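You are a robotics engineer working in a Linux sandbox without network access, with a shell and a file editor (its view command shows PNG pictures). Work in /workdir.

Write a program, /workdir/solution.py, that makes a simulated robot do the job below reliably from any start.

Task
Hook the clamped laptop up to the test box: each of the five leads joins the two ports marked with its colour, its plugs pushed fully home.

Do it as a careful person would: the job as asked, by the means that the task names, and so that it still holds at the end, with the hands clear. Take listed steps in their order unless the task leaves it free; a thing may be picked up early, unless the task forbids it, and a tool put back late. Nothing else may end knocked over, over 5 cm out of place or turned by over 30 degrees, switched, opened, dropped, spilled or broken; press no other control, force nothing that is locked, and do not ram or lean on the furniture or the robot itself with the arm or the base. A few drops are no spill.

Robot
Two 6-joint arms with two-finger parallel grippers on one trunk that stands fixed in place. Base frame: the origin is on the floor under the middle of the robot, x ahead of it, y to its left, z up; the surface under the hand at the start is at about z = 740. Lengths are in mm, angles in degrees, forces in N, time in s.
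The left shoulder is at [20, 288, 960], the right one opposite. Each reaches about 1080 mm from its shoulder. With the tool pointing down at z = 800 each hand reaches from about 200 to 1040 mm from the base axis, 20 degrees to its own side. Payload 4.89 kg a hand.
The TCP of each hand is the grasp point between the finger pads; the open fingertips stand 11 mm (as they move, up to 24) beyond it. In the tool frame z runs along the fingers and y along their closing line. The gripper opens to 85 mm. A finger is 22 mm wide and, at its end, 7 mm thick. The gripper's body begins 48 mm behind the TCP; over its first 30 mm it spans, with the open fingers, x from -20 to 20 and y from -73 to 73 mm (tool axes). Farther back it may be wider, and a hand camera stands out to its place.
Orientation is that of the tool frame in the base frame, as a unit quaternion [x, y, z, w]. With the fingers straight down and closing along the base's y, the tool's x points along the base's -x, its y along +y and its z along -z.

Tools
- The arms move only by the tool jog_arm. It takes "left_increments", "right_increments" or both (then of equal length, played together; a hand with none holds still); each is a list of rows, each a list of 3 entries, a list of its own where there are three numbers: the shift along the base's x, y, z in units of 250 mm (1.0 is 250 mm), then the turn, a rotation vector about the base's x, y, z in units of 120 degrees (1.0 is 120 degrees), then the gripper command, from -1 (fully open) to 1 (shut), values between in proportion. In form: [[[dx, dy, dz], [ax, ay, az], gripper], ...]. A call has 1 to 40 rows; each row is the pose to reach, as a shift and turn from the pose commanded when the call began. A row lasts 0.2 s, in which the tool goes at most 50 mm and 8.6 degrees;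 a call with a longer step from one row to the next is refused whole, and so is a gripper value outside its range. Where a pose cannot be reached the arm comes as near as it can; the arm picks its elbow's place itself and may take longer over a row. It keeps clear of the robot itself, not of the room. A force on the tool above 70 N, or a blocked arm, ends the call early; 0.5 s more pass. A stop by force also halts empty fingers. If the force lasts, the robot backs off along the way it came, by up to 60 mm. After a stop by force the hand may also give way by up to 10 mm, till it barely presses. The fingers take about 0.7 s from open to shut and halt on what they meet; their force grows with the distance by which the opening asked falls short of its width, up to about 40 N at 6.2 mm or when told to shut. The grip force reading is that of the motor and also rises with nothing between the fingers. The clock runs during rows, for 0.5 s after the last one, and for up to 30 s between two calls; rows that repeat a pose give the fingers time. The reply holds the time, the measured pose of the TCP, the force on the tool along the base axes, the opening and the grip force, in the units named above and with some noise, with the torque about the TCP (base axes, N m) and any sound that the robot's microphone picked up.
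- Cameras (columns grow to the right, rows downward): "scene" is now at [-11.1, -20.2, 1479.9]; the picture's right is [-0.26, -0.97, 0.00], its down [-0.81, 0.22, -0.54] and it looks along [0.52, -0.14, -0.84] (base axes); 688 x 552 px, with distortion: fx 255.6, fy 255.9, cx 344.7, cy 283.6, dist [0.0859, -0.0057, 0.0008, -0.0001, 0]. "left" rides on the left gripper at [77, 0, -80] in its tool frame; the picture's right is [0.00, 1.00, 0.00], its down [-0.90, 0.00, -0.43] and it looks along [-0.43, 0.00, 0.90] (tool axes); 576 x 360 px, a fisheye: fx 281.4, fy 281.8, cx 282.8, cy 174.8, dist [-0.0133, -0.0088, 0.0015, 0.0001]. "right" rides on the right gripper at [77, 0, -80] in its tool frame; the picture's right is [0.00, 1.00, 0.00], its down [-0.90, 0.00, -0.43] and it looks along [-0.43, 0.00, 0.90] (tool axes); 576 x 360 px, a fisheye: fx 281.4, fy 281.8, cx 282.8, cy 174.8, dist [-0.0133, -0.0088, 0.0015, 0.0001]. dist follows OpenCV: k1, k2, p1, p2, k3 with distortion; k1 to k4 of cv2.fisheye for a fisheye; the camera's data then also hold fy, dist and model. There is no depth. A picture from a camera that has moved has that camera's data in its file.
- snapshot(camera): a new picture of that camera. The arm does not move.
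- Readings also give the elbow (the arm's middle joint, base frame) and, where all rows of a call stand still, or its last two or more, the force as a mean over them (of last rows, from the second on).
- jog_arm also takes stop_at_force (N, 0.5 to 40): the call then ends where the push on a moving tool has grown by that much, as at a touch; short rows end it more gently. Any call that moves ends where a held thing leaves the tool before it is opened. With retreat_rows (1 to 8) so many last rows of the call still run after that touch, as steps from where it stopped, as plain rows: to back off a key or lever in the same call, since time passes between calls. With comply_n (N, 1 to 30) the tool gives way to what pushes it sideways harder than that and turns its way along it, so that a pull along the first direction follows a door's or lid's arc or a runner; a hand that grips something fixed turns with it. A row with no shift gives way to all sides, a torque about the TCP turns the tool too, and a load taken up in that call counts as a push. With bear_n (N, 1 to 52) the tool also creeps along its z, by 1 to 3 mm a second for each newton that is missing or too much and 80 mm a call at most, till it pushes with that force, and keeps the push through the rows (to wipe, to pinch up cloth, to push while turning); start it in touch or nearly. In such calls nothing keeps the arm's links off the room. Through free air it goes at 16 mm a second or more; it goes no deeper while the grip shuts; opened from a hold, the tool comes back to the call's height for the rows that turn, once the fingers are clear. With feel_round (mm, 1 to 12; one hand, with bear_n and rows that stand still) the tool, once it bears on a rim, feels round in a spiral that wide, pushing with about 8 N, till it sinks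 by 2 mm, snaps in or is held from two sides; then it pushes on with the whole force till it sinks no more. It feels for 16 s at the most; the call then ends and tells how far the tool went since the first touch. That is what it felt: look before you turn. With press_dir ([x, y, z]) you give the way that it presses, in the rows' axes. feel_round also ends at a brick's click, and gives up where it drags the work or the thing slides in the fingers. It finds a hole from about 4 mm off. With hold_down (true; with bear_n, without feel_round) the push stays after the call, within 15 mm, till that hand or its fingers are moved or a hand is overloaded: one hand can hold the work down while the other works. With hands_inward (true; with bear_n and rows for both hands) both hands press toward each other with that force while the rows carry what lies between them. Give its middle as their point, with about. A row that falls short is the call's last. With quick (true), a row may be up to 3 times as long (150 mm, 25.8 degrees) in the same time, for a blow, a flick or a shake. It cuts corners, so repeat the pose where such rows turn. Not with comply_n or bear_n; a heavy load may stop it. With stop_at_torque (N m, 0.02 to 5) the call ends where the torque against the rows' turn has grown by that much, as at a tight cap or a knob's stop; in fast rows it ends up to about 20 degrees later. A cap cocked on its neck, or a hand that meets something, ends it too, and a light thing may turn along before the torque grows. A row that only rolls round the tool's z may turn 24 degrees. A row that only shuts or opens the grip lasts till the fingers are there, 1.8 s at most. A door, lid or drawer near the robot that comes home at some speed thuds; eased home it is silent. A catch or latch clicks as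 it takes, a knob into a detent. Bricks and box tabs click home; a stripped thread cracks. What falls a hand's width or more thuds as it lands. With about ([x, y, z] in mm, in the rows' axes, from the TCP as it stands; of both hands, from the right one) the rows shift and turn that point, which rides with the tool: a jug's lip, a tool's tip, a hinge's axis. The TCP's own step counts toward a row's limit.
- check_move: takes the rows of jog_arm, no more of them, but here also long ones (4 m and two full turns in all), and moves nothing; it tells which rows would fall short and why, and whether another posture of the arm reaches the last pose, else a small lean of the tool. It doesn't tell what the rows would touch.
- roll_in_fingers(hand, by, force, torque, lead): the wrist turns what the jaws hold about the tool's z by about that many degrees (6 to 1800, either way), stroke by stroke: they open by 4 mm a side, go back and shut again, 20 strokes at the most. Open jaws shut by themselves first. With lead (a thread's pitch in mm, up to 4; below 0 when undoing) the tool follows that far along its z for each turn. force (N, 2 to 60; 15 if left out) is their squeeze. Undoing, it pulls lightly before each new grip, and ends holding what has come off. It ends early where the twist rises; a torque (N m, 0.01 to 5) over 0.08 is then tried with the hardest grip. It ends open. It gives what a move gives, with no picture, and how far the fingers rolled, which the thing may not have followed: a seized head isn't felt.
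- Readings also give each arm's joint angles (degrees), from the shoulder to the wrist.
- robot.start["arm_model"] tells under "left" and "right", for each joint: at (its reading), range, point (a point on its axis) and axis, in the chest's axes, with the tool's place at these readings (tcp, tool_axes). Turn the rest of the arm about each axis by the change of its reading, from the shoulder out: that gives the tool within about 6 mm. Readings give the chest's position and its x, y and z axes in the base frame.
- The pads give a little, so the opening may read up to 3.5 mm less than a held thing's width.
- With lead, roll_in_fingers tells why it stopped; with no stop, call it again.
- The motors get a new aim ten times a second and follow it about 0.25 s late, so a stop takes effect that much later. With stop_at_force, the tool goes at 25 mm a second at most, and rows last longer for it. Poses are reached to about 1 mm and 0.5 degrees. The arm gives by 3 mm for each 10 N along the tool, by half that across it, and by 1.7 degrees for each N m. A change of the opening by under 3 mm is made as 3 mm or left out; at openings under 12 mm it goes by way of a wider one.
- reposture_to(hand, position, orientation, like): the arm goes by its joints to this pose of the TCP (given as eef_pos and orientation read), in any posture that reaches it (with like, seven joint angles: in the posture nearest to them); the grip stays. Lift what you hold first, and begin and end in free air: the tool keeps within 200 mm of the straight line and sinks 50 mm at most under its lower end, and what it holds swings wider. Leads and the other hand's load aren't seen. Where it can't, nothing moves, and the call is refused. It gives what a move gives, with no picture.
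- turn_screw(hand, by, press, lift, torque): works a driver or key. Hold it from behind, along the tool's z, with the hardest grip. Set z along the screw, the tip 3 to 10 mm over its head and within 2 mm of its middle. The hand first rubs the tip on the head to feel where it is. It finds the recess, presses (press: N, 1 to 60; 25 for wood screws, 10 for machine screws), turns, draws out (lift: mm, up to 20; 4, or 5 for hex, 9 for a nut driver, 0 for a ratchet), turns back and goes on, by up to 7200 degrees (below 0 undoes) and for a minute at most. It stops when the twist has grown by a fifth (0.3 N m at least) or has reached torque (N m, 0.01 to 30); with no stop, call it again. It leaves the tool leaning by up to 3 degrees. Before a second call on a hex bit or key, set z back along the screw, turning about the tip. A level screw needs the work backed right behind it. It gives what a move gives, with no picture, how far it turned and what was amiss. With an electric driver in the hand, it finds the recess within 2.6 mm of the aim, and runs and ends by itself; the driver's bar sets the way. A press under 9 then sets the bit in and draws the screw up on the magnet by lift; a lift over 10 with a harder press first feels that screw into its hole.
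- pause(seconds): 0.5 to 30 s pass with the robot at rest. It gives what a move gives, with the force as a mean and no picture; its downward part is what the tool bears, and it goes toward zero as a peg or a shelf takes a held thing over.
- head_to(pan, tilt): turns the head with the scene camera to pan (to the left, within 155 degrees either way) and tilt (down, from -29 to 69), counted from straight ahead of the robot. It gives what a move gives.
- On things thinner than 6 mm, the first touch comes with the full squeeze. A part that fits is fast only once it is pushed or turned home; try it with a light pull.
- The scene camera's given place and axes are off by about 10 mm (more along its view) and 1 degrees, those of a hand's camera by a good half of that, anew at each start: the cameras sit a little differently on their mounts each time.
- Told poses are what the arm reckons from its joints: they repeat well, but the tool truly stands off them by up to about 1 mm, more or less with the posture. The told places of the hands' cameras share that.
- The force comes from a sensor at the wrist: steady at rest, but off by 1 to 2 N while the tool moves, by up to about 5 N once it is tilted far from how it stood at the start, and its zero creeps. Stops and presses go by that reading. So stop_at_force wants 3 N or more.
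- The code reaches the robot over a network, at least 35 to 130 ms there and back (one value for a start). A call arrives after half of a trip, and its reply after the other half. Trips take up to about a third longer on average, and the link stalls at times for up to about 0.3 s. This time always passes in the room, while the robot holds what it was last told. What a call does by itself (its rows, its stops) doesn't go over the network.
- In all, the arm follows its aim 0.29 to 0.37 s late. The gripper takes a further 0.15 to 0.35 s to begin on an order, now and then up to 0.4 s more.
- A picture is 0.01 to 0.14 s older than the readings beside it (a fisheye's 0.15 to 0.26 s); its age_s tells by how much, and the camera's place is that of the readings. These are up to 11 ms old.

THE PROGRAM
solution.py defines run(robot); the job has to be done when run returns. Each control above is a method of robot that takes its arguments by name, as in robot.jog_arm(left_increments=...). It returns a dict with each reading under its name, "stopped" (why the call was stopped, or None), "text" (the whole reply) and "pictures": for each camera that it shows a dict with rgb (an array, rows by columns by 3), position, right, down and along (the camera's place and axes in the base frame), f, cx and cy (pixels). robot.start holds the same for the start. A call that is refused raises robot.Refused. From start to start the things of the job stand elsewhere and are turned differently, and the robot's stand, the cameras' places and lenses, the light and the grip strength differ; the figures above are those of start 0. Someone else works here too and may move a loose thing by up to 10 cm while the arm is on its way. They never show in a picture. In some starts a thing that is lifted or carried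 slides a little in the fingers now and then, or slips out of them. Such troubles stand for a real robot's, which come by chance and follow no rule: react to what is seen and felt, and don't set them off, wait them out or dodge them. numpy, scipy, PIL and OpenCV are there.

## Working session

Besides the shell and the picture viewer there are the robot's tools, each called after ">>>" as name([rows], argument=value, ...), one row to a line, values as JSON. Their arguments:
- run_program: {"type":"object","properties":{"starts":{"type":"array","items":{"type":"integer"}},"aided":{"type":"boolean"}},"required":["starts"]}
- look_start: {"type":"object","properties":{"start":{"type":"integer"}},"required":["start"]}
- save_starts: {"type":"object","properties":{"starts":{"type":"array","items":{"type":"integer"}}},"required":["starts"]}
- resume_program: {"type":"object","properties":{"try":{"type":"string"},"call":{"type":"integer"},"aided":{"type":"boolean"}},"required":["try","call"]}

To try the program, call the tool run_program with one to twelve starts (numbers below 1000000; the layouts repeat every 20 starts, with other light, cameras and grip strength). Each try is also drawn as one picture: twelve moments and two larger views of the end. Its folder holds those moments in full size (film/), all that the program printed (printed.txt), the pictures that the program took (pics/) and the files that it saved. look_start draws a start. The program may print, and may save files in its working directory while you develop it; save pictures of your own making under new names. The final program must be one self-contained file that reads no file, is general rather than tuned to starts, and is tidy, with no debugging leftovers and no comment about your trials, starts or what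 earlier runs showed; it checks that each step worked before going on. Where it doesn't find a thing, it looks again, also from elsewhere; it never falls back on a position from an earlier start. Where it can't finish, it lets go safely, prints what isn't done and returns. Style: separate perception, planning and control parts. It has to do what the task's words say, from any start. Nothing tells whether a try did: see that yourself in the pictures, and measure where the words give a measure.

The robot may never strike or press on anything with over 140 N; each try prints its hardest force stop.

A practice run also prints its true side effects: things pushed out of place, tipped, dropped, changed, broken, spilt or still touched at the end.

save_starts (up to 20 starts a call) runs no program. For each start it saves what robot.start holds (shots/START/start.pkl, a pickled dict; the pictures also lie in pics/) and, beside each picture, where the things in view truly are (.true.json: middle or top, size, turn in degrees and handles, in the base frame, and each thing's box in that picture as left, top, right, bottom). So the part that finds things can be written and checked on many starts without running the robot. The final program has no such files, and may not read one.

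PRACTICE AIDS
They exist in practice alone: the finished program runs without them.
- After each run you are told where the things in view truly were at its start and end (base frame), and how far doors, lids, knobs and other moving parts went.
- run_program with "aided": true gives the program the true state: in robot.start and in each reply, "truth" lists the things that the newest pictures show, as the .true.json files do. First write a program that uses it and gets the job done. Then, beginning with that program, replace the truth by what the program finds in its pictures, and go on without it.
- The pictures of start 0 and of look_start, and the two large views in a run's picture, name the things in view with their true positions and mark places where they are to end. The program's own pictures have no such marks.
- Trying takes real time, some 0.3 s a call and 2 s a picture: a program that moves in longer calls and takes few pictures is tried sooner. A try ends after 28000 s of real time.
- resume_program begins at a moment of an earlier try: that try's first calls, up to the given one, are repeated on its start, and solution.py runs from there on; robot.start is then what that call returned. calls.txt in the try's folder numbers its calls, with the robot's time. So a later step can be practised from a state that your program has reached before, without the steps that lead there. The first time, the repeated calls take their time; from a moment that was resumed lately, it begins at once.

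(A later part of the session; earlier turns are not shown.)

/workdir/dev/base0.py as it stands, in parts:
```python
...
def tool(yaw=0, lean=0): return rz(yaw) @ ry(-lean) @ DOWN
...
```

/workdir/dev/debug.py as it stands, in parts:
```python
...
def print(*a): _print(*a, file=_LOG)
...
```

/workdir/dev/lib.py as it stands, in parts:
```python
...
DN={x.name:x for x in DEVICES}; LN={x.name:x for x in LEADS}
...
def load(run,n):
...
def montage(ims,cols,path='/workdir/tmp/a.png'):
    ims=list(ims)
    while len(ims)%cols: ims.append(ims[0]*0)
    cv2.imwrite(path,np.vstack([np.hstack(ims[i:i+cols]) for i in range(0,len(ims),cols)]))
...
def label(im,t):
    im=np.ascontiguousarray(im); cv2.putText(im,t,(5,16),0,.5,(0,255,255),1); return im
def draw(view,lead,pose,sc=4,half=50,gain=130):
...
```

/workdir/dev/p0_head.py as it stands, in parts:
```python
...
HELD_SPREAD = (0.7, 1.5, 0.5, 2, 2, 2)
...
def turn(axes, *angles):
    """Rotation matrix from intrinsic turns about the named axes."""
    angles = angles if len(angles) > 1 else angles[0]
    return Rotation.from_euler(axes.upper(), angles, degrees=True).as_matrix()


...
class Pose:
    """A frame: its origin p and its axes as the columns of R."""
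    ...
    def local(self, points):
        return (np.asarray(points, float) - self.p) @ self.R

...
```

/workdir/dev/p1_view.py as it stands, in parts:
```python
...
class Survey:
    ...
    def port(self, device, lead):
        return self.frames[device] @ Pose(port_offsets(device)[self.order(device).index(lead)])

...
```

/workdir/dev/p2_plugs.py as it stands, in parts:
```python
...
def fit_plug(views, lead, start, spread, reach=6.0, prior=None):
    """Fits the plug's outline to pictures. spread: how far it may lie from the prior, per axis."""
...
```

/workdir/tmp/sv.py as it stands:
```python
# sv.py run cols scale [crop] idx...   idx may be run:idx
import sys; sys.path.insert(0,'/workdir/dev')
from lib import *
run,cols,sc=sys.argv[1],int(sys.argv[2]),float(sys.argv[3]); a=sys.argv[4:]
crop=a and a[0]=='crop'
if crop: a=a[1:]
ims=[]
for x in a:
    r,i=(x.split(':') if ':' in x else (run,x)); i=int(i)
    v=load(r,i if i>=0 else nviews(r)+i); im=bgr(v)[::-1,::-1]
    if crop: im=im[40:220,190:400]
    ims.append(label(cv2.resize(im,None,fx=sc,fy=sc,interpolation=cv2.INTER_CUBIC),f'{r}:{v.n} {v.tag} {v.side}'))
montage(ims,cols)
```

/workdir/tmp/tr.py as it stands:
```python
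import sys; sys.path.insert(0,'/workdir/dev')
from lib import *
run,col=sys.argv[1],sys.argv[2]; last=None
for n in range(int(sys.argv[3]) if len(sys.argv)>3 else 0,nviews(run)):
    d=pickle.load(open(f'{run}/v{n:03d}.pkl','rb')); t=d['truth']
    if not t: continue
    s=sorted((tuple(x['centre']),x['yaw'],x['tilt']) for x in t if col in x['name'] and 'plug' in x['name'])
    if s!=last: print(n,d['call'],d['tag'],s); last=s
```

View /workdir/tmp/a.png

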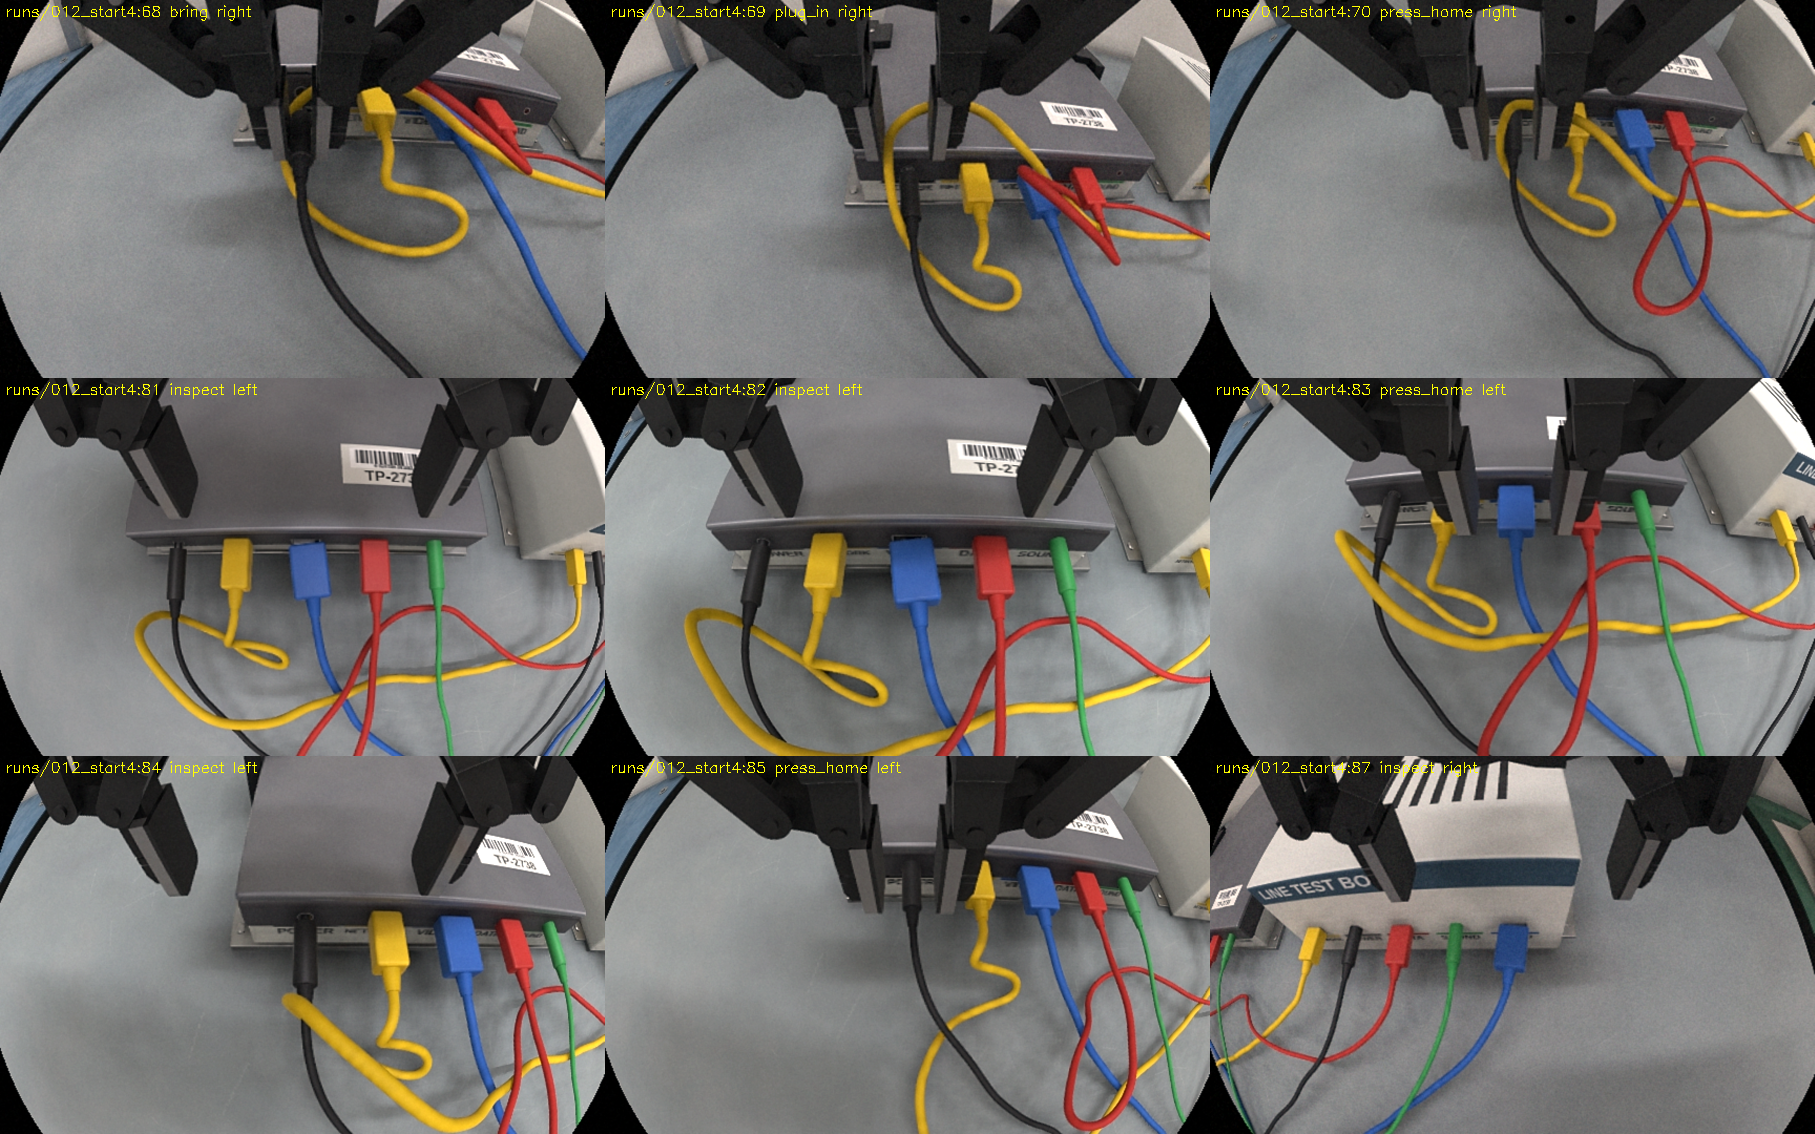

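```bash
cd /workdir; awk '/^#260 choose/,/^#279 choose/' runs/012_start4/log.txt | cut -c1-170; python tmp/tr.py runs/012_start7 red 60 | cut -c1-120; python tmp/sv.py runs/012_start4 3 1.05 53 54 55
```

```text
#260 choose 
      ranks v53 red (421,-98,-52) 0.85=58
      ranks v53 green (337,16,-94) 0.97=85 (290,18,-90) 0.95=86
      ranks v53 black (314,-127,104) 0.93=83 (362,-113,104) 0.90=83
   choose  -> Move(red [420.6 -98.2 744.7][-52.3   0.   -0.5] laptop 58.05 True)
   hand_for  -> left
   examine  -> [v54, Move(red [421.8 -99.2 744.6][-51.2  -0.2  -0.2] laptop 58.05 True)]
   pick_grasp  -> Grasp([415.5 -91.4 763.5][128.8   0.  180. ] 30.00 10.00 9.01 [-35.   60.6   0. ])
      #271 to [415.5 -91.4 761. ] at [415.5 -91.7 763.8] F [-0.8 -0.2  1.2] M [-0.01, -0.09, 0.03] op 30.4 0.0 STOP
      #272 to [415.5 -91.7 763.8] at [415.3 -91.7 764.6] F [-1.5 -0.8  2.1] M [0.12, -0.09, 0.01] op 16.1 36.7 
   pinch  -> True
#272 set_down left [380.5 -30.7 763.5][128.9  -0.  179.9] 20.00
      #273 to [380.5 -30.7 783.5] at [389.9 -43.  784.2] F [ 3.8 -3.7  0.7] M [0.04, -0.19, 0.12] op 16.1 37.0 STOP
      #274 to [389.9 -43.  765. ] at [389.6 -43.6 765.7] F [ 6.1 -3.7  1.8] M [0.11, -0.18, 0.1] op 16.1 36.4 
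      #275 to [389.9 -43.  765. ] at [393.1 -43.1 766.8] F [ 3.6 -1.4  1.4] M [0.0, -0.15, 0.06] op 25.6 0.1 
      #276 to [389.7 -43.  815. ] at [389.6 -42.7 814.5] F [ 7.4 -2.6 -1.1] M [-0.04, -0.14, 0.08] op 25.9 0.1 
#276 choose 
      ranks v55 red (389,-55,-83) 0.69=54
      ranks v55 green (337,16,-94) 0.97=85 (290,17,-90) 0.95=86
      ranks v55 black (362,-114,104) 0.92=82 (313,-128,106) 0.92=83
   choose  -> Move(red [389.1 -54.8 744.7][-83.4  -0.1  -0.2] laptop 54.09 True)
   hand_for  -> left
   examine  -> [v56, Move(red [390.3 -61.3 744.7][-83.1   0.3  -0.3] laptop 54.09 True)]
   pick_grasp  -> Grasp([386.8 -32.6 766.1][  96.9   13.  -180. ] 20.60 24.00 11.46 None)
   fit_lying red -> Fit([390.2 -61.6 743.5][-83.1   1.8  -1.5] 0.81)
      #287 to [386.8 -33.4 763.1] at [386.4 -33.4 765.9] F [-1.  -0.1  1.8] M [0.0, -0.08, 0.0] op 21.1 0.1 STOP
      #288 to [386.4 -33.4 765.9] at [386.4 -33.3 766.1] F [-0.5  0.2  1.7] M [-0.01, -0.09, 0.02] op 16.1 36.5 
   pinch  -> True
   take  -> [[-23.5   0.   27.8][180.  -13.2 180. ], -1.48]
#288 bring left red laptop [-23.5   0.   27.8][180.  -13.2 180. ]
      #289 to [386.4 -33.4 837.1] at [386.1 -33.3 837.1] F [-0.7 -0.1  0.3] M [0.0, -0.05, -0.01] op 16.1 36.7 
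      #290 to [552.3  36.7 804.1] at [552.3  36.7 804.1] F [-1.2 -0.   1.1] M [-0.06, -0.06, 0.0] op 16.1 36.8 
   held v58 steady [ 0.3  0.2  0.3 -0.1 -1.  -0.3] 0.64
   bring  -> [-23.8   0.2  27.5][-179.7  -12.2  179.9]
#291 plug_in left red laptop [-23.8   0.2  27.5][-179.7  -12.2  179.9]
      #293 to [568.9  36.4 804.2] at [568.2  36.3 804. ] F [-3.3 -0.6 -0.4] M [0.05, -0.05, 0.02] op 16.1 36.1 
      #294 to [571.9  36.4 804.2] at [569.9  36.3 804.2] F [-7.2 -0.3  1. ] M [0.06, -0.06, 0.03] op 16.1 37.4 
      #295 to [574.9  36.4 804.2] at [571.3  36.3 804.1] F [-12.8   0.3   2.4] M [0.03, 0.0, 0.04] op 16.1 37.0 
      #296 to [577.9  36.4 804.2] at [574.9  36.3 804. ] F [-14.1   0.7   1.9] M [-0.05, 0.03, 0.02] op 16.1 36.6 
      #297 ['heard: snap']
      #297 to [580.9  36.4 804.2] at [576.5  36.3 804.3] F [-15.8   1.3   2.1] M [-0.05, 0.13, 0.0] op 16.1 36.7 
      #298 to [582.9  36.4 804.2] at [576.6  36.3 804.3] F [-20.1   1.9   2.7] M [-0.06, 0.15, -0.02] op 16.1 37.1 
      #299 to [576.9  36.4 804.2] at [576.3  36.3 804. ] F [-2.1 -0.5 -0.3] M [-0.06, -0.03, -0.02] op 16.1 36.9 
   push  -> home
   seated_gap v59 red -> -0.48
   plug_in  -> True
#302 choose 
      ranks v60 green (337,15,-94) 0.97=85 (290,17,-90) 0.95=86
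      ranks v60 black (361,-115,106) 0.94=81 (313,-128,106) 0.93=83
   choose  -> Move(black [ 361.4 -114.6  745.9][106.2   0.1   0. ] box 81.29 True)
   hand_for  -> right
   examine  -> [v61, Move(black [ 361.1 -114.3  745.9][105.5  -0.2  -0. ] box 81.29 True)]
   pick_grasp  -> Grasp([ 366.5 -133.6  765.8][ -74.5   13.  -180. ] 24.90 15.50 2.23 None)
   fit_lying black -> Fit([ 361.1 -114.1  745.7][105.4  -1.1  -4.4] 1.00)
      #314 to [ 366.5 -133.8  762.8] at [ 366.4 -133.7  765.5] F [-0.4 -0.3  1.2] M [0.05, 0.04, 0.02] op 24.4 0.1 STOP
      #315 to [ 366.4 -133.7  765.5] at [ 366.6 -133.7  765.9] F [0.9 0.4 0.8] M [-0.07, 0.11, 0.04] op 10.8 37.0 
   pinch  -> True
   take  -> [[-15.    0.   24.5][180.  -12.7 180. ], 0.00]
#315 bring right black box [-15.    0.   24.5][180.  -12.7 180. ]
      #316 to [ 366.4 -133.7  835.6] at [ 366.2 -134.1  835.6] F [0.7 0.2 0.2] M [-0.02, 0.1, 0.03] op 10.8 36.7 
      #317 to [ 561.3 -180.5  802.6] at [ 561.  -180.8  802.6] F [-0.1 -0.6  0.3] M [0.06, -0.06, 0.05] op 10.8 36.5 
   held v63 steady [-0.   0.4 -0.  -0.   0.1 -0. ] 1.0
   bring  -> [-14.9   0.4  24.5][-180.   -12.8  180. ]
#318 plug_in right black box [-14.9   0.4  24.5][-180.   -12.8  180. ]
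      #320 to [ 577.7 -180.8  802.6] at [ 577.1 -180.7  802.6] F [-2.2 -0.1  0.6] M [0.07, 0.09, 0.04] op 10.8 36.8 
      #321 to [ 580.7 -180.8  802.6] at [ 578.9 -180.7  802.7] F [-6.7  1.3  0.6] M [0.03, 0.13, 0.08] op 10.8 37.1 
      #322 to [ 583.7 -180.8  802.6] at [ 580.6 -180.5  802.8] F [-11.5  -0.5   1.8] M [0.04, 0.16, 0.03] op 10.8 37.4 
      #323 to [ 586.7 -180.8  802.6] at [ 581.7 -180.5  803. ] F [-16.3  -0.2   3. ] M [-0.01, 0.19, 0.02] op 10.8 37.1 
      #324 ['heard: snap']
      #324 to [ 589.7 -180.8  802.6] at [ 585.4 -180.6  802.7] F [-13.5   2.2   2.9] M [0.12, 0.27, 0.12] op 10.8 36.3 
      #325 to [ 591.7 -180.8  802.6] at [ 586.1 -180.6  802.9] F [-19.2   1.7   4. ] M [0.15, 0.24, 0.06] op 10.8 36.9 
      #326 to [ 586.4 -180.8  802.6] at [ 585.9 -180.7  802.7] F [-4.8  2.4  0.7] M [0.2, 0.07, 0.1] op 10.8 36.9 
   push  -> home
   seated_gap v64 black -> -0.57
   plug_in  -> True
#329 choose 
      ranks v65 green (290,16,-90) 0.95=86 (337,14,-94) 0.95=85
      ranks v65 black (313,-129,106) 0.94=63
   choose  -> Move(black [ 313.3 -129.1  745.9][106.    0.2  -0. ] laptop 62.54 True)
   hand_for  -> right
   examine  -> [v66, Move(black [ 313.2 -127.5  745.8][104.5  -0.3  -0.1] laptop 62.54 True)]
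   pick_grasp  -> Grasp([ 318.2 -147.   765.8][-75.5  13.  180. ] 24.90 15.50 1.71 None)
   fit_lying black -> Fit([ 312.9 -127.6  746.2][104.7  -0.5 -11.7] 0.99)
      #340 to [ 318.  -147.2  763.6] at [ 318.1 -147.8  765.6] F [ 0.2 -0.4  0.7] M [0.04, 0.05, 0.02] op 25.2 0.1 STOP
      #341 to [ 318.1 -147.8  765.6] at [ 318.1 -147.9  766. ] F [-0.3 -0.7  1.6] M [0.11, 0.06, 0.01] op 10.8 36.7 
   pinch  -> True
   take  -> [[-15.8  -0.   24.1][180.  -12.8 180. ], 0.00]
#341 bring right black laptop [-15.8  -0.   24.1][180.  -12.8 180. ]
      #342 to [ 318.1 -147.8  834.8] at [ 317.4 -148.   834.7] F [-0.1 -0.1 -0.5] M [0.04, 0.01, 0.0] op 10.8 36.8 
      #343 to [560.8 150.4 801.8] at [560.9 150.2 802.2] F [ 0.5 -0.8 -0.3] M [0.05, 0.13, 0.08] op 10.8 37.1 
   held v68 steady [-0.2 -0.1 -0.1 -0.  -0.3 -0. ] 0.91
   bring  -> [-15.6  -0.1  24.2][-180.   -12.5  180. ]
#344 plug_in right black laptop [-15.6  -0.1  24.2][-180.   -12.5  180. ]
      #346 to [577.6 150.7 801.9] at [576.9 150.4 801.9] F [-3.4 -2.5  1.2] M [-0.01, 0.02, 0.0] op 10.8 36.6 
      #347 to [580.6 150.7 801.9] at [578.4 150.4 802. ] F [-5.9 -2.5  1.7] M [0.02, 0.15, 0.0] op 10.8 36.7 
      #348 to [583.6 150.7 801.9] at [579.8 150.5 802. ] F [-10.2  -2.7   2.5] M [-0.08, 0.24, -0.03] op 10.8 36.7 
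      #349 to [586.6 150.7 801.9] at [580.6 150.5 802.1] F [-14.7  -4.1   2.9] M [0.0, 0.31, -0.03] op 10.8 37.0 
      #350 to [589.6 150.7 801.9] at [581.  150.6 802.3] F [-23.2  -6.5   4.1] M [0.0, 0.43, -0.04] op 10.8 36.7 
      #351 to [592.6 150.7 801.9] at [582.  150.5 801.6] F [-28.6  -6.9   4. ] M [-0.02, 0.51, -0.04] op 10.8 36.4 
      #352 to [595.6 150.7 801.9] at [583.6 150.5 800.9] F [-31.6  -7.3   3.1] M [-0.07, 0.65, -0.04] op 10.8 36.8 
      #353 to [598.6 150.7 801.9] at [585.7 150.9 800.7] F [-35.1  -8.2   3.1] M [-0.01, 0.65, -0.03] op 10.8 36.5 
      #354 to [601.6 150.7 801.9] at [586.2 150.8 800.7] F [-41.9  -9.    4.3] M [0.0, 0.69, -0.02] op 10.8 36.6 
      #355 to [604.6 150.7 801.9] at [586.6 150.7 800.8] F [-50.1 -10.8   5.7] M [-0.03, 0.86, 0.0] op 10.8 36.8 
      #356 to [607.6 150.7 801.9] at [586.8 150.8 800.9] F [-56.8 -14.2   6.8] M [-0.12, 0.96, -0.04] op 10.8 36.9 
      #357 to [587.1 150.7 801.9] at [585.6 150.5 800.2] F [-4.3 -3.9 -3. ] M [-0.04, 0.45, 0.04] op 10.8 36.7 
   push  -> stuck
   seated_gap v69 black -> 4.03
#360 press_home right black [605.1 150.5 781.9][0. 0. 0.] 4.03
      #363 to [563.1 150.6 798.8] at [557.6 151.4 798.7] F [-13.   -2.    1.1] M [0.09, 0.34, -0.04] op 7.2 36.5 
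      #364 to [557.9 150.6 798.8] at [557.5 151.2 798.7] F [-0.1 -0.8 -0.1] M [0.12, 0.2, 0.04] op 7.2 36.7 
   push  -> blocked
   seated_gap v70 black -> 4.72
   press_home  -> [blocked, 4.72]
   plug_in  -> True
#367 choose 
      ranks v71 green (290,17,-91) 0.96=86 (337,15,-94) 0.96=85
   choose  -> Move(green [337.1  14.8 745.2][-94.5   0.1   0. ] laptop 84.87 True)
   hand_for  -> left
   examine  -> [v72, Move(green [337.4  14.1 745. ][-93.3  -0.4  -0. ] laptop 84.87 True)]
   pick_grasp  -> Grasp([338.5  34.4 765.9][ 86.7  13.  180. ] 23.40 15.50 1.71 None)
   fit_lying green -> Fit([337.4  14.1 745.4][-93.1  -1.1  -1.1] 1.00)
      #379 to [338.5  34.6 763.5] at [338.3  34.4 766.1] F [-1.1 -0.1  0.9] M [0.01, -0.1, 0.03] op 23.6 0.1 STOP
      #380 to [338.3  34.4 766.1] at [338.4  34.5 766.4] F [-0.4  0.2  1.5] M [0.01, -0.11, 0.02] op 9.6 36.8 
   pinch  -> True
   take  -> [[-14.9   0.   25.3][180.  -12.7 180. ], 0.00]
#380 bring left green laptop [-14.9   0.   25.3][180.  -12.7 180. ]
      #381 to [338.3  34.4 836.8] at [338.2  34.7 836.8] F [-0.3 -0.2  0.1] M [0.03, -0.03, 0.0] op 9.6 36.7 
      #382 to [556.4  -1.3 803.8] at [556.   -1.2 803.3] F [-1.3 -0.4  0.3] M [0.03, -0.18, 0.05] op 9.6 36.8 
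   held v74 steady [0.3 0.3 0.2 0.  0.1 0.1] 0.87
   bring  -> [-15.2   0.3  25.1][ 179.9  -12.7 -180. ]
#383 plug_in left green laptop [-15.2   0.3  25.1][ 179.9  -12.7 -180. ]
      #385 to [572.8  -1.3 803.5] at [572.7  -1.1 803.6] F [-3.  -0.   0.3] M [-0.02, -0.19, 0.0] op 9.6 37.0 
      #386 to [575.8  -1.3 803.5] at [575.3  -1.1 803.9] F [-4.7  0.2  0.8] M [-0.03, -0.05, 0.02] op 9.6 36.7 
      #387 to [578.8  -1.3 803.5] at [577.6  -1.1 803.7] F [-4.8  0.5  0.5] M [0.01, -0.03, 0.04] op 9.6 36.7 
      #388 to [581.8  -1.3 803.5] at [579.6  -1.2 803.8] F [-8.9  1.2  1.6] M [0.06, 0.06, 0.06] op 9.6 36.5 
      #389 to [584.8  -1.3 803.5] at [580.7  -1.5 803.5] F [-13.6   1.4   2.1] M [0.01, 0.03, 0.07] op 9.6 36.3 
      #390 to [587.8  -1.3 803.5] at [581.7  -1.4 802.9] F [-18.6   2.3   3.2] M [0.12, 0.16, 0.09] op 9.6 36.9 
      #391 ['heard: snap']
      #391 to [590.8  -1.3 803.5] at [585.7  -1.4 802.6] F [-15.8   1.9   1.6] M [0.08, 0.18, 0.09] op 9.6 36.7 
      #392 to [592.8  -1.3 803.5] at [586.2  -1.5 802.6] F [-21.1   3.    2.8] M [0.05, 0.26, 0.11] op 9.6 36.9 
      #393 to [586.5  -1.3 803.5] at [585.9  -1.4 802.5] F [-4.6  0.5 -0.2] M [0.05, -0.01, 0.05] op 9.6 37.1 
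   push  -> home
   seated_gap v75 green -> -0.84
   plug_in  -> True
#396 choose 
      ranks v76 green (289,17,-90) 0.99=66
   choose  -> Move(green [289.3  17.1 745.2][-89.7   0.   -0.1] box 66.24 True)
   hand_for  -> left
   examine  -> [v77, Move(green [289.5  16.  745.1][-90.1  -0.3  -0. ] box 66.24 True)]
   pick_grasp  -> Grasp([289.5  36.3 765.9][ 89.9  13.  180. ] 23.40 15.50 1.71 None)
   fit_lying green -> Fit([289.5  16.  745.5][-90.1  -0.6  -3.1] 1.00)
      #407 to [289.5  36.4 763.7] at [289.9  36.  766.2] F [-0.7  0.   0.9] M [-0.01, -0.08, 0.03] op 23.6 0.1 STOP
      #408 to [289.9  36.  766.2] at [289.8  36.1 766.7] F [-1.3 -0.2  2.1] M [0.07, -0.06, 0.03] op 9.6 36.0 
   pinch  -> True
   take  -> [[-14.8  -0.   25.2][180.  -12.6 180. ], 0.00]
#408 bring left green box [-14.8  -0.   25.2][180.  -12.6 180. ]
      #409 to [289.9  36.  836.9] at [289.8  36.1 836.5] F [-1.1  0.   0.4] M [-0.01, -0.13, 0.01] op 9.6 37.1 
      #410 to [ 556.2 -260.4  803.9] at [ 556.4 -260.2  803.4] F [-1.3 -0.5  0.8] M [0.08, -0.22, 0.05] op 9.6 37.0 
   held v79 steady [ 0.3  0.4  0.2  0.  -0.   0.1] 0.91
   bring  -> [-15.1   0.4  25.1][ 179.8  -12.6 -180. ]
#411 plug_in left green box [-15.1   0.4  25.1][ 179.8  -12.6 -180. ]
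      #413 to [ 572.3 -260.5  803.6] at [ 572.4 -260.3  803.5] F [-1.3  0.   0.6] M [-0.05, -0.15, -0.01] op 9.6 37.0 
      #414 to [ 575.3 -260.5  803.6] at [ 574.4 -260.5  804.2] F [-4.7  0.5  1. ] M [0.0, -0.14, 0.03] op 9.6 37.1 
      #415 to [ 578.3 -260.5  803.6] at [ 575.7 -260.4  804. ] F [-8.3  0.9  2.2] M [0.02, -0.12, 0.05] op 9.6 37.6 
      #416 to [ 581.3 -260.5  803.6] at [ 578.4 -260.3  804. ] F [-8.1  1.1  2. ] M [-0.06, -0.13, 0.03] op 9.6 37.1 
      #417 to [ 584.3 -260.5  803.6] at [ 579.8 -260.6  804.3] F [-13.1   2.5   2.5] M [0.0, -0.01, 0.09] op 9.6 36.6 
      #418 to [ 587.3 -260.5  803.6] at [ 580.9 -260.8  804.1] F [-18.4   3.9   3.2] M [0.08, 0.09, 0.14] op 9.6 36.4 
      #419 to [ 590.3 -260.5  803.6] at [ 583.8 -260.9  803.6] F [-18.3   4.1   2.6] M [0.06, 0.13, 0.12] op 9.6 36.7 
      #420 ['heard: snap']
      #420 to [ 593.3 -260.5  803.6] at [ 585.7 -261.   803.9] F [-21.    4.7   3.2] M [0.09, 0.17, 0.11] op 9.6 36.5 
      #421 to [ 595.3 -260.5  803.6] at [ 586.  -261.   803.8] F [-26.5   5.6   3.8] M [0.18, 0.3, 0.14] op 9.6 36.4 
      #422 to [ 586.3 -260.5  803.6] at [ 585.6 -260.8  803.4] F [-4.6  0.1  0.8] M [0.02, -0.11, 0.01] op 9.6 36.8 
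   push  -> home
   seated_gap v80 green -> -1.11
   plug_in  -> True
#425 inspect 
   seated_gap v81 yellow -> -0.32
   seated_gap v81 blue -> 2.38
   seated_gap v82 blue -> 2.48
#431 press_home left blue [604.5  74.7 782.4][-0.1  0.   0. ] 2.48
      #434 to [564.2  74.6 799.4] at [558.9  74.3 799.1] F [-13.3  -0.6   1.6] M [0.1, 0.14, 0.05] op 7.9 36.5 
      #435 to [567.2  74.6 799.4] at [560.9  74.3 798.6] F [-17.7  -0.1   2.8] M [-0.01, 0.17, 0.04] op 7.9 36.9 
      #436 to [570.2  74.6 799.4] at [561.2  74.6 798.8] F [-25.4   1.    3.7] M [0.04, 0.27, 0.0] op 7.9 36.4 
      #437 to [573.2  74.6 799.4] at [561.5  74.6 799. ] F [-33.5   1.5   5.5] M [0.02, 0.49, 0.03] op 7.9 36.4 
      #438 to [576.2  74.6 799.4] at [563.1  74.7 798.5] F [-38.8   1.1   6.6] M [0.05, 0.52, 0.04] op 8.4 36.8 
      #439 to [579.2  74.6 799.4] at [564.2  74.6 798.5] F [-43.3   1.2   8. ] M [0.06, 0.65, 0.03] op 8.4 37.0 
      #440 to [582.2  74.6 799.4] at [564.4  74.6 798.6] F [-49.8   1.6   9.8] M [0.09, 0.74, 0.03] op 8.4 36.2 
      #441 to [585.2  74.6 799.4] at [564.7  74.5 798.6] F [-58.9   2.3  11.5] M [0.14, 0.86, 0.06] op 8.4 36.7 
      #442 to [565.   74.6 799.4] at [563.8  74.7 798.3] F [-3.7 -0.3  0.5] M [-0.07, -0.06, -0.02] op 8.4 36.4 
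   push  -> stuck
   seated_gap v83 blue -> 0.08
   press_home  -> [stuck, 0.08]
   seated_gap v81 red -> -0.45
   seated_gap v81 green -> -0.97
   seated_gap v81 black -> 4.00
   seated_gap v84 black -> 1.68
#448 press_home left black [604.6 150.7 782.4][-0.1  0.   0. ] 1.68
      #451 to [565.1 150.7 799.5] at [559.8 150.8 798.9] F [-13.8   0.    2.1] M [0.09, 0.07, 0.03] op 7.6 37.0 
      #452 to [568.1 150.7 799.5] at [560.3 150.9 798.2] F [-22.1   0.3   3.6] M [0.09, 0.26, 0.04] op 7.6 36.9 
      #453 ['heard: snap']
      #453 to [571.1 150.7 799.5] at [563.4 150.6 798.3] F [-23.6  -0.1   2.6] M [0.05, 0.28, 0.0] op 7.6 36.8 
      #454 to [573.1 150.7 799.5] at [563.7 150.5 798.4] F [-28.    0.    3.8] M [0.09, 0.36, 0.01] op 7.6 37.0 
      #455 to [564.  150.7 799.5] at [563.2 150.8 798.8] F [-3.9 -0.3  0.4] M [0.01, -0.12, 0.02] op 7.6 36.5 
   push  -> home
   seated_gap v85 black -> 0.62
   press_home  -> [home, 0.62]
   seated_gap v86 yellow -> 0.29
   seated_gap v86 blue -> 1.79
   seated_gap v87 blue -> 2.19
#465 press_home right blue [ 604.8 -300.5  782. ][0. 0. 0.] 2.19
      #468 to [ 564.8 -300.5  798.9] at [ 561.1 -300.3  797.8] F [-11.9  -0.5   0.7] M [0.01, 0.24, -0.01] op 7.9 36.5 
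      #469 to [ 567.8 -300.5  798.9] at [ 561.3 -300.5  797.9] F [-18.1  -1.1   1.9] M [-0.01, 0.34, 0.02] op 7.9 36.6 
      #470 to [ 570.8 -300.5  798.9] at [ 561.5 -300.5  797.9] F [-27.2  -1.3   4.1] M [-0.03, 0.5, -0.02] op 7.9 36.4 
      #471 to [ 573.8 -300.5  798.9] at [ 561.6 -300.5  797.9] F [-33.5  -1.6   5.5] M [-0.03, 0.6, -0.03] op 7.9 35.9 
      #472 to [ 576.8 -300.5  798.9] at [ 563.3 -300.6  797.4] F [-38.5  -2.1   6.5] M [0.01, 0.64, -0.03] op 8.4 37.1 
      #473 to [ 579.8 -300.5  798.9] at [ 563.8 -300.6  797.3] F [-44.4  -2.4   6.8] M [0.01, 0.7, -0.03] op 8.4 36.4 
      #474 to [ 582.8 -300.5  798.9] at [ 564.  -300.5  797.1] F [-52.4  -2.8   8.4] M [-0.04, 0.81, -0.05] op 8.4 37.0 
      #475 to [ 585.8 -300.5  798.9] at [ 564.3 -300.4  797.1] F [-62.2  -3.1   9.9] M [0.03, 0.95, -0.08] op 8.4 36.7 
      #476 to [ 564.6 -300.5  798.9] at [ 563.5 -300.5  797.1] F [-2.3 -0.1 -0.2] M [0.0, 0.23, 0.01] op 8.4 37.0 
   push  -> stuck
   seated_gap v88 blue -> 0.48
   press_home  -> [stuck, 0.48]
   seated_gap v86 red -> -0.14
   seated_gap v86 green -> -0.58
   seated_gap v86 black -> -0.46
sim time 823.3 cpu 42 calls 479 views 89
#482 let_go right
All five leads are plugged in.
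60 314 examine [((346.0, -49.0, 744.0), 167.0, 90), ((380.0, -114.0, 744.0), 140.0, 90)]
67 348 bring [((346.0, -49.0, 744.0), 159.0, 90), ((426.0, -46.0, 746.0), 95.0, 94)]
68 359 plug_in [((346.0, -49.0, 744.0), 158.0, 90), ((436.0, -36.0, 746.0), 90.0, 94)]
72 375 bring [((437.0, -36.0, 745.0), 90.0, 94), ((616.0, -220.0, 781.0), -90.0, 91)]
73 385 plug_in [((437.0, -36.0, 745.0), 90.0, 93), ((640.0, -220.0, 782.0), -90.0, 90)]
76 408 choose [((459.0, -23.0, 744.0), 118.0, 90), ((639.0, -218.0, 782.0), -94.0, 91)]
78 424 choose [((459.0, -23.0, 744.0), 118.0, 90), ((638.0, -218.0, 781.0), -94.0, 92)]
82 446 choose [((459.0, -23.0, 744.0), 118.0, 90), ((638.0, -218.0, 781.0), -95.0, 93)]
90 493 choose [((459.0, -24.0, 744.0), 118.0, 90), ((638.0, -218.0, 781.0), -95.0, 93)]
94 518 choose [((459.0, -25.0, 744.0), 121.0, 90), ((638.0, -218.0, 781.0), -95.0, 93)]
98 546 choose [((515.0, 54.0, 748.0), 168.0, 87), ((638.0, -218.0, 781.0), -95.0, 92)]
101 559 bring [((616.0, 37.0, 782.0), -90.0, 91), ((638.0, -218.0, 781.0), -95.0, 92)]
102 585 plug_in [((638.0, -218.0, 781.0), -95.0, 92), ((639.0, 38.0, 782.0), -90.0, 89)]
106 608 press_home [((639.0, -220.0, 781.0), -90.0, 93), ((639.0, 38.0, 782.0), -91.0, 90)]
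```

View /workdir/tmp/a.png

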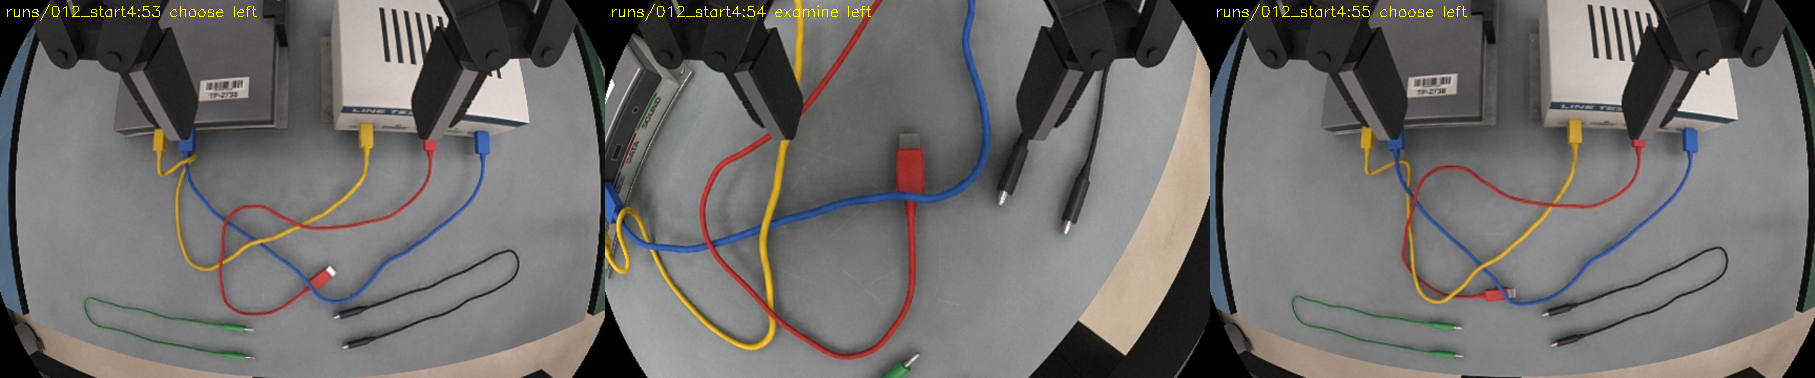

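```bash
cd /workdir; cat > tmp/held.py <<'E'
import sys,re; sys.path.insert(0,'/workdir/dev')
from lib import *
TOT={'yellow':None}
for run in sorted(sum((glob.glob(a) for a in sys.argv[1:]),[])):
    L=open(run+'/log.txt').read().split('\n')
    for i,l in enumerate(L):
        m=re.match(r'#\d+ bring (\w+) (\w+) (\w+)',l)
        if m: side,col,dev=m.groups()
        m=re.match(r'\s+held v(\d+) (.*)',l)
        if m:
            d=pickle.load(open(f'{run}/v{int(m.group(1)):03d}.pkl','rb'))
            if not d['truth']: continue
            t=[x for x in d['truth'] if col in x['name'] and 'plug' in x['name']]
            t=min(t,key=lambda x:np.linalg.norm(np.array(x['centre'])-d['tool'][0]))
            v=load(run,int(m.group(1))); port=v.survey.port(DN[dev],LN[col])
            c=port.local(t['centre'])+[14+LN[col].tip_length-{'yellow':-12,'blue':-15,'red':-15,'green':-11,'black':-14}[col],0,0]
            if 'SLID' in l or abs(c[0])>2.2 or abs(c[2])>1.5 or abs(t['tilt']-90)>2 or float(l.split()[-1])<0.6: print(run[5:],m.group(1),col,dev,c.round(1),t['tilt']-90,m.group(2))
E
python tmp/held.py 'runs/012_*'
```

```text
012_start0 48 green box [-0.8 -0.9  2.3] 1 steady [ 0.2 -0.2  0.1 -0.   0.8 -0.2] 0.65 SLID [ 3.9 -0.2  1.  -0.  -4.1 -0.2] 0.81
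012_start0 65 red box [-1.8  0.1  1.3] 3 steady [ 0.4  0.5  0.4  0.1 -1.1 -0.2] 0.8 SLID [ 1.2  0.4  0.6  0.1 -4.4 -0.1] 0.97
012_start1 24 yellow laptop [-0.3  0.4 -0.2] 0 steady [ 0.1 -0.3  0.1 -0.3  0.4 -0.8] 0.59
012_start1 48 black laptop [-1.2 -0.3 -0. ] -1 steady [ 0.2  0.1  0.1 -0.   0.5 -0.2] 0.5 SLID [  2.2   0.1   3.8   0.  -11.9   0.1] 0.74
012_start11 38 blue box [-0.3  0.1  0. ] 3 steady [ 0.3 -0.1  0.3  0.4 -1.8 -0.3] 0.92
012_start11 91 black box [-2.6  1.2  1.9] -2 steady [ 0.1  0.1  0.   0.   0.2 -0. ] 1.0
012_start2 51 black laptop [-2.6 -0.1 -0. ] -2 steady [ 0.1 -0.2  0.1 -0.   0.5  0.2] 0.63
012_start2 60 black box [-2.7  0.   0.1] 0 steady [ 0.3  0.   0.2 -0.   0.4  0.2] 0.89
012_start2 65 green laptop [-2.2 -0.  -0.7] 0 steady [ 0.3 -0.   0.2 -0.   0.4 -0.3] 0.87
012_start3 42 red laptop [-3.3 -1.6 -4.6] 24 steady [-0.2 -0.6 -0.2  0.1 -0.2 -0.7] 0.35 SLID [ -4.5  -0.4   1.8  -0.9 -19.5   2. ] 0.64
012_start3 50 red box [-1.9 -0.4  0.2] 1 steady [-0.2 -0.  -0.1  0.1 -0.2 -0.2] 0.46
012_start3 59 green laptop [-2.4  0.4  0.4] 0 steady [-0.1 -0.4 -0.  -0.  -0.4 -0.1] 0.85
012_start3 74 black laptop [-2.5  0.6 -0.5] -2 steady [ 0.2 -0.2  0.1 -0.   0.5  0.2] 0.84
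012_start4 31 yellow laptop [-1.6  0.3 -0.4] 4 steady [ 0.4  0.2  0.4  0.1 -0.1 -0.6] 0.61
012_start4 40 yellow box [-0.2  1.4 -0.5] 4 steady [ 0.2  0.1  0.1 -0.2  0.7 -0.3] 0.3 SLID [-3.4  0.2  3.7 -0.2  0.4 -0.3] 0.54
012_start4 63 black box [-2.3  0.5  0. ] -1 steady [-0.   0.4 -0.  -0.   0.1 -0. ] 1.0
012_start4 79 green box [-1.1  0.4 -1.5] 0 steady [ 0.3  0.4  0.2  0.  -0.   0.1] 0.91
012_start5 34 blue laptop [ 0.7 -0.3 -0.8] 4 steady [ 0.2  0.1  0.2 -0.6 -1.9  0.6] 0.83
012_start6 41 green laptop [-2.5 -0.1 -1.1] -1 steady [ 0.1  0.1  0.1 -0.  -0.1 -0.2] 0.82
012_start6 83 black box [-2.2 -0.   2.8] 7 steady [-0.  -0.1 -0.   0.  -0.3  0.3] 0.42 SLID [ 0.2 -0.3  3.9 -0.  -7.9  0. ] 1.0
012_start7 43 green box [-2.   4.  -1.8] -3 steady [-0.   0.7 -0.   0.  -0.2  1. ] 0.48 SLID [-1.2  0.9 -5.2  0.  -4.9  0. ] 0.67
012_start7 48 green box [-2.4 -0.1 -0.8] 0 steady [-0.1 -0.1 -0.1  0.   0.1  0.1] 0.45
012_start8 24 yellow box [-2.3  0.4  0.5] 0 steady [ 0.4  0.3  0.2  0.3  0.1 -0. ] 0.95
012_start8 39 red box [-1.8 -0.6 -0.5] -2 steady [-0.4  0.8 -0.4  0.   0.6 -0. ] 0.74 SLID [ 0.4  0.7 -1.7  0.2  1.9 -0.1] 0.91
012_start8 49 black box [-2.5 -0.4 -0.1] -1 steady [ 0.1  0.2  0.1 -0.   0.3 -0.2] 0.88
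012_start8 54 black laptop [-1.8 -0.4  0.2] -1 steady [-0.   0.5 -0.   0.   0.1 -0.3] 0.62 SLID [ 1.5  0.5  1.3  0.1 -7.2 -0.3] 0.85
012_start9 19 yellow box [-1.9  0.3  0.6] 4 steady [ 0.1  0.4  0.1 -0.2 -0.8  0.1] 0.61
012_start9 29 blue box [-0.3  0.1  1.6] 0 steady [ 0.4 -0.1  0.3 -0.2 -0.1  0.1] 0.83
012_start9 49 black box [-2.6  0.1  0.6] -2 steady [-0.1 -0.2 -0.1  0.   0.2  0.2] 0.97
012_start9 66 green laptop [-2.   0.2  1.3] 0 steady [ 0.3 -0.2  0.2 -0.   0.3 -0.2] 0.78 SLID [ 0.9 -0.2  1.3 -0.  -3.1 -0.2] 0.95
```

```bash
cd /workdir; cat > tmp/held2.py <<'E'
import sys,re; sys.path.insert(0,'/workdir/dev')
from lib import *
def cases(pats):
    for run in sorted(sum((glob.glob(a) for a in pats),[])):
        for l in open(run+'/log.txt'):
            m=re.match(r'#\d+ bring (\w+) (\w+) (\w+) \[(.*?)\]\[(.*?)\]',l)
            if m: side,col,dev=m.groups()[:3]; held=Pose(np.array(m.group(4).split(),float),turn('zyx',*np.array(m.group(5).split(),float)))
            m=re.match(r'\s+held v(\d+) (.*)',l)
            if m: yield run,int(m.group(1)),LN[col],DN[dev],held
if __name__=='__main__':
    want={tuple(map(int,a.split(':'))) for a in sys.argv[1:]}; ims=[]
    for run,n,lead,dev,held in cases(['runs/012_*']):
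        if (int(run.split('start')[1]),n) in want:
            v=load(run,n); f=fit_plug([v],lead,v.tool@held,HELD_SPREAD,reach=4.0)
            ims.append(label(draw(v,lead,f.pose,4,55),f'{run[9:]}:{n} {f.support:.2f}'))
    montage(ims,4)
E
python tmp/held2.py 3:50 7:48 4:40 1:24 1:48 8:54 2:51 4:31
```

```text
(no output)
```

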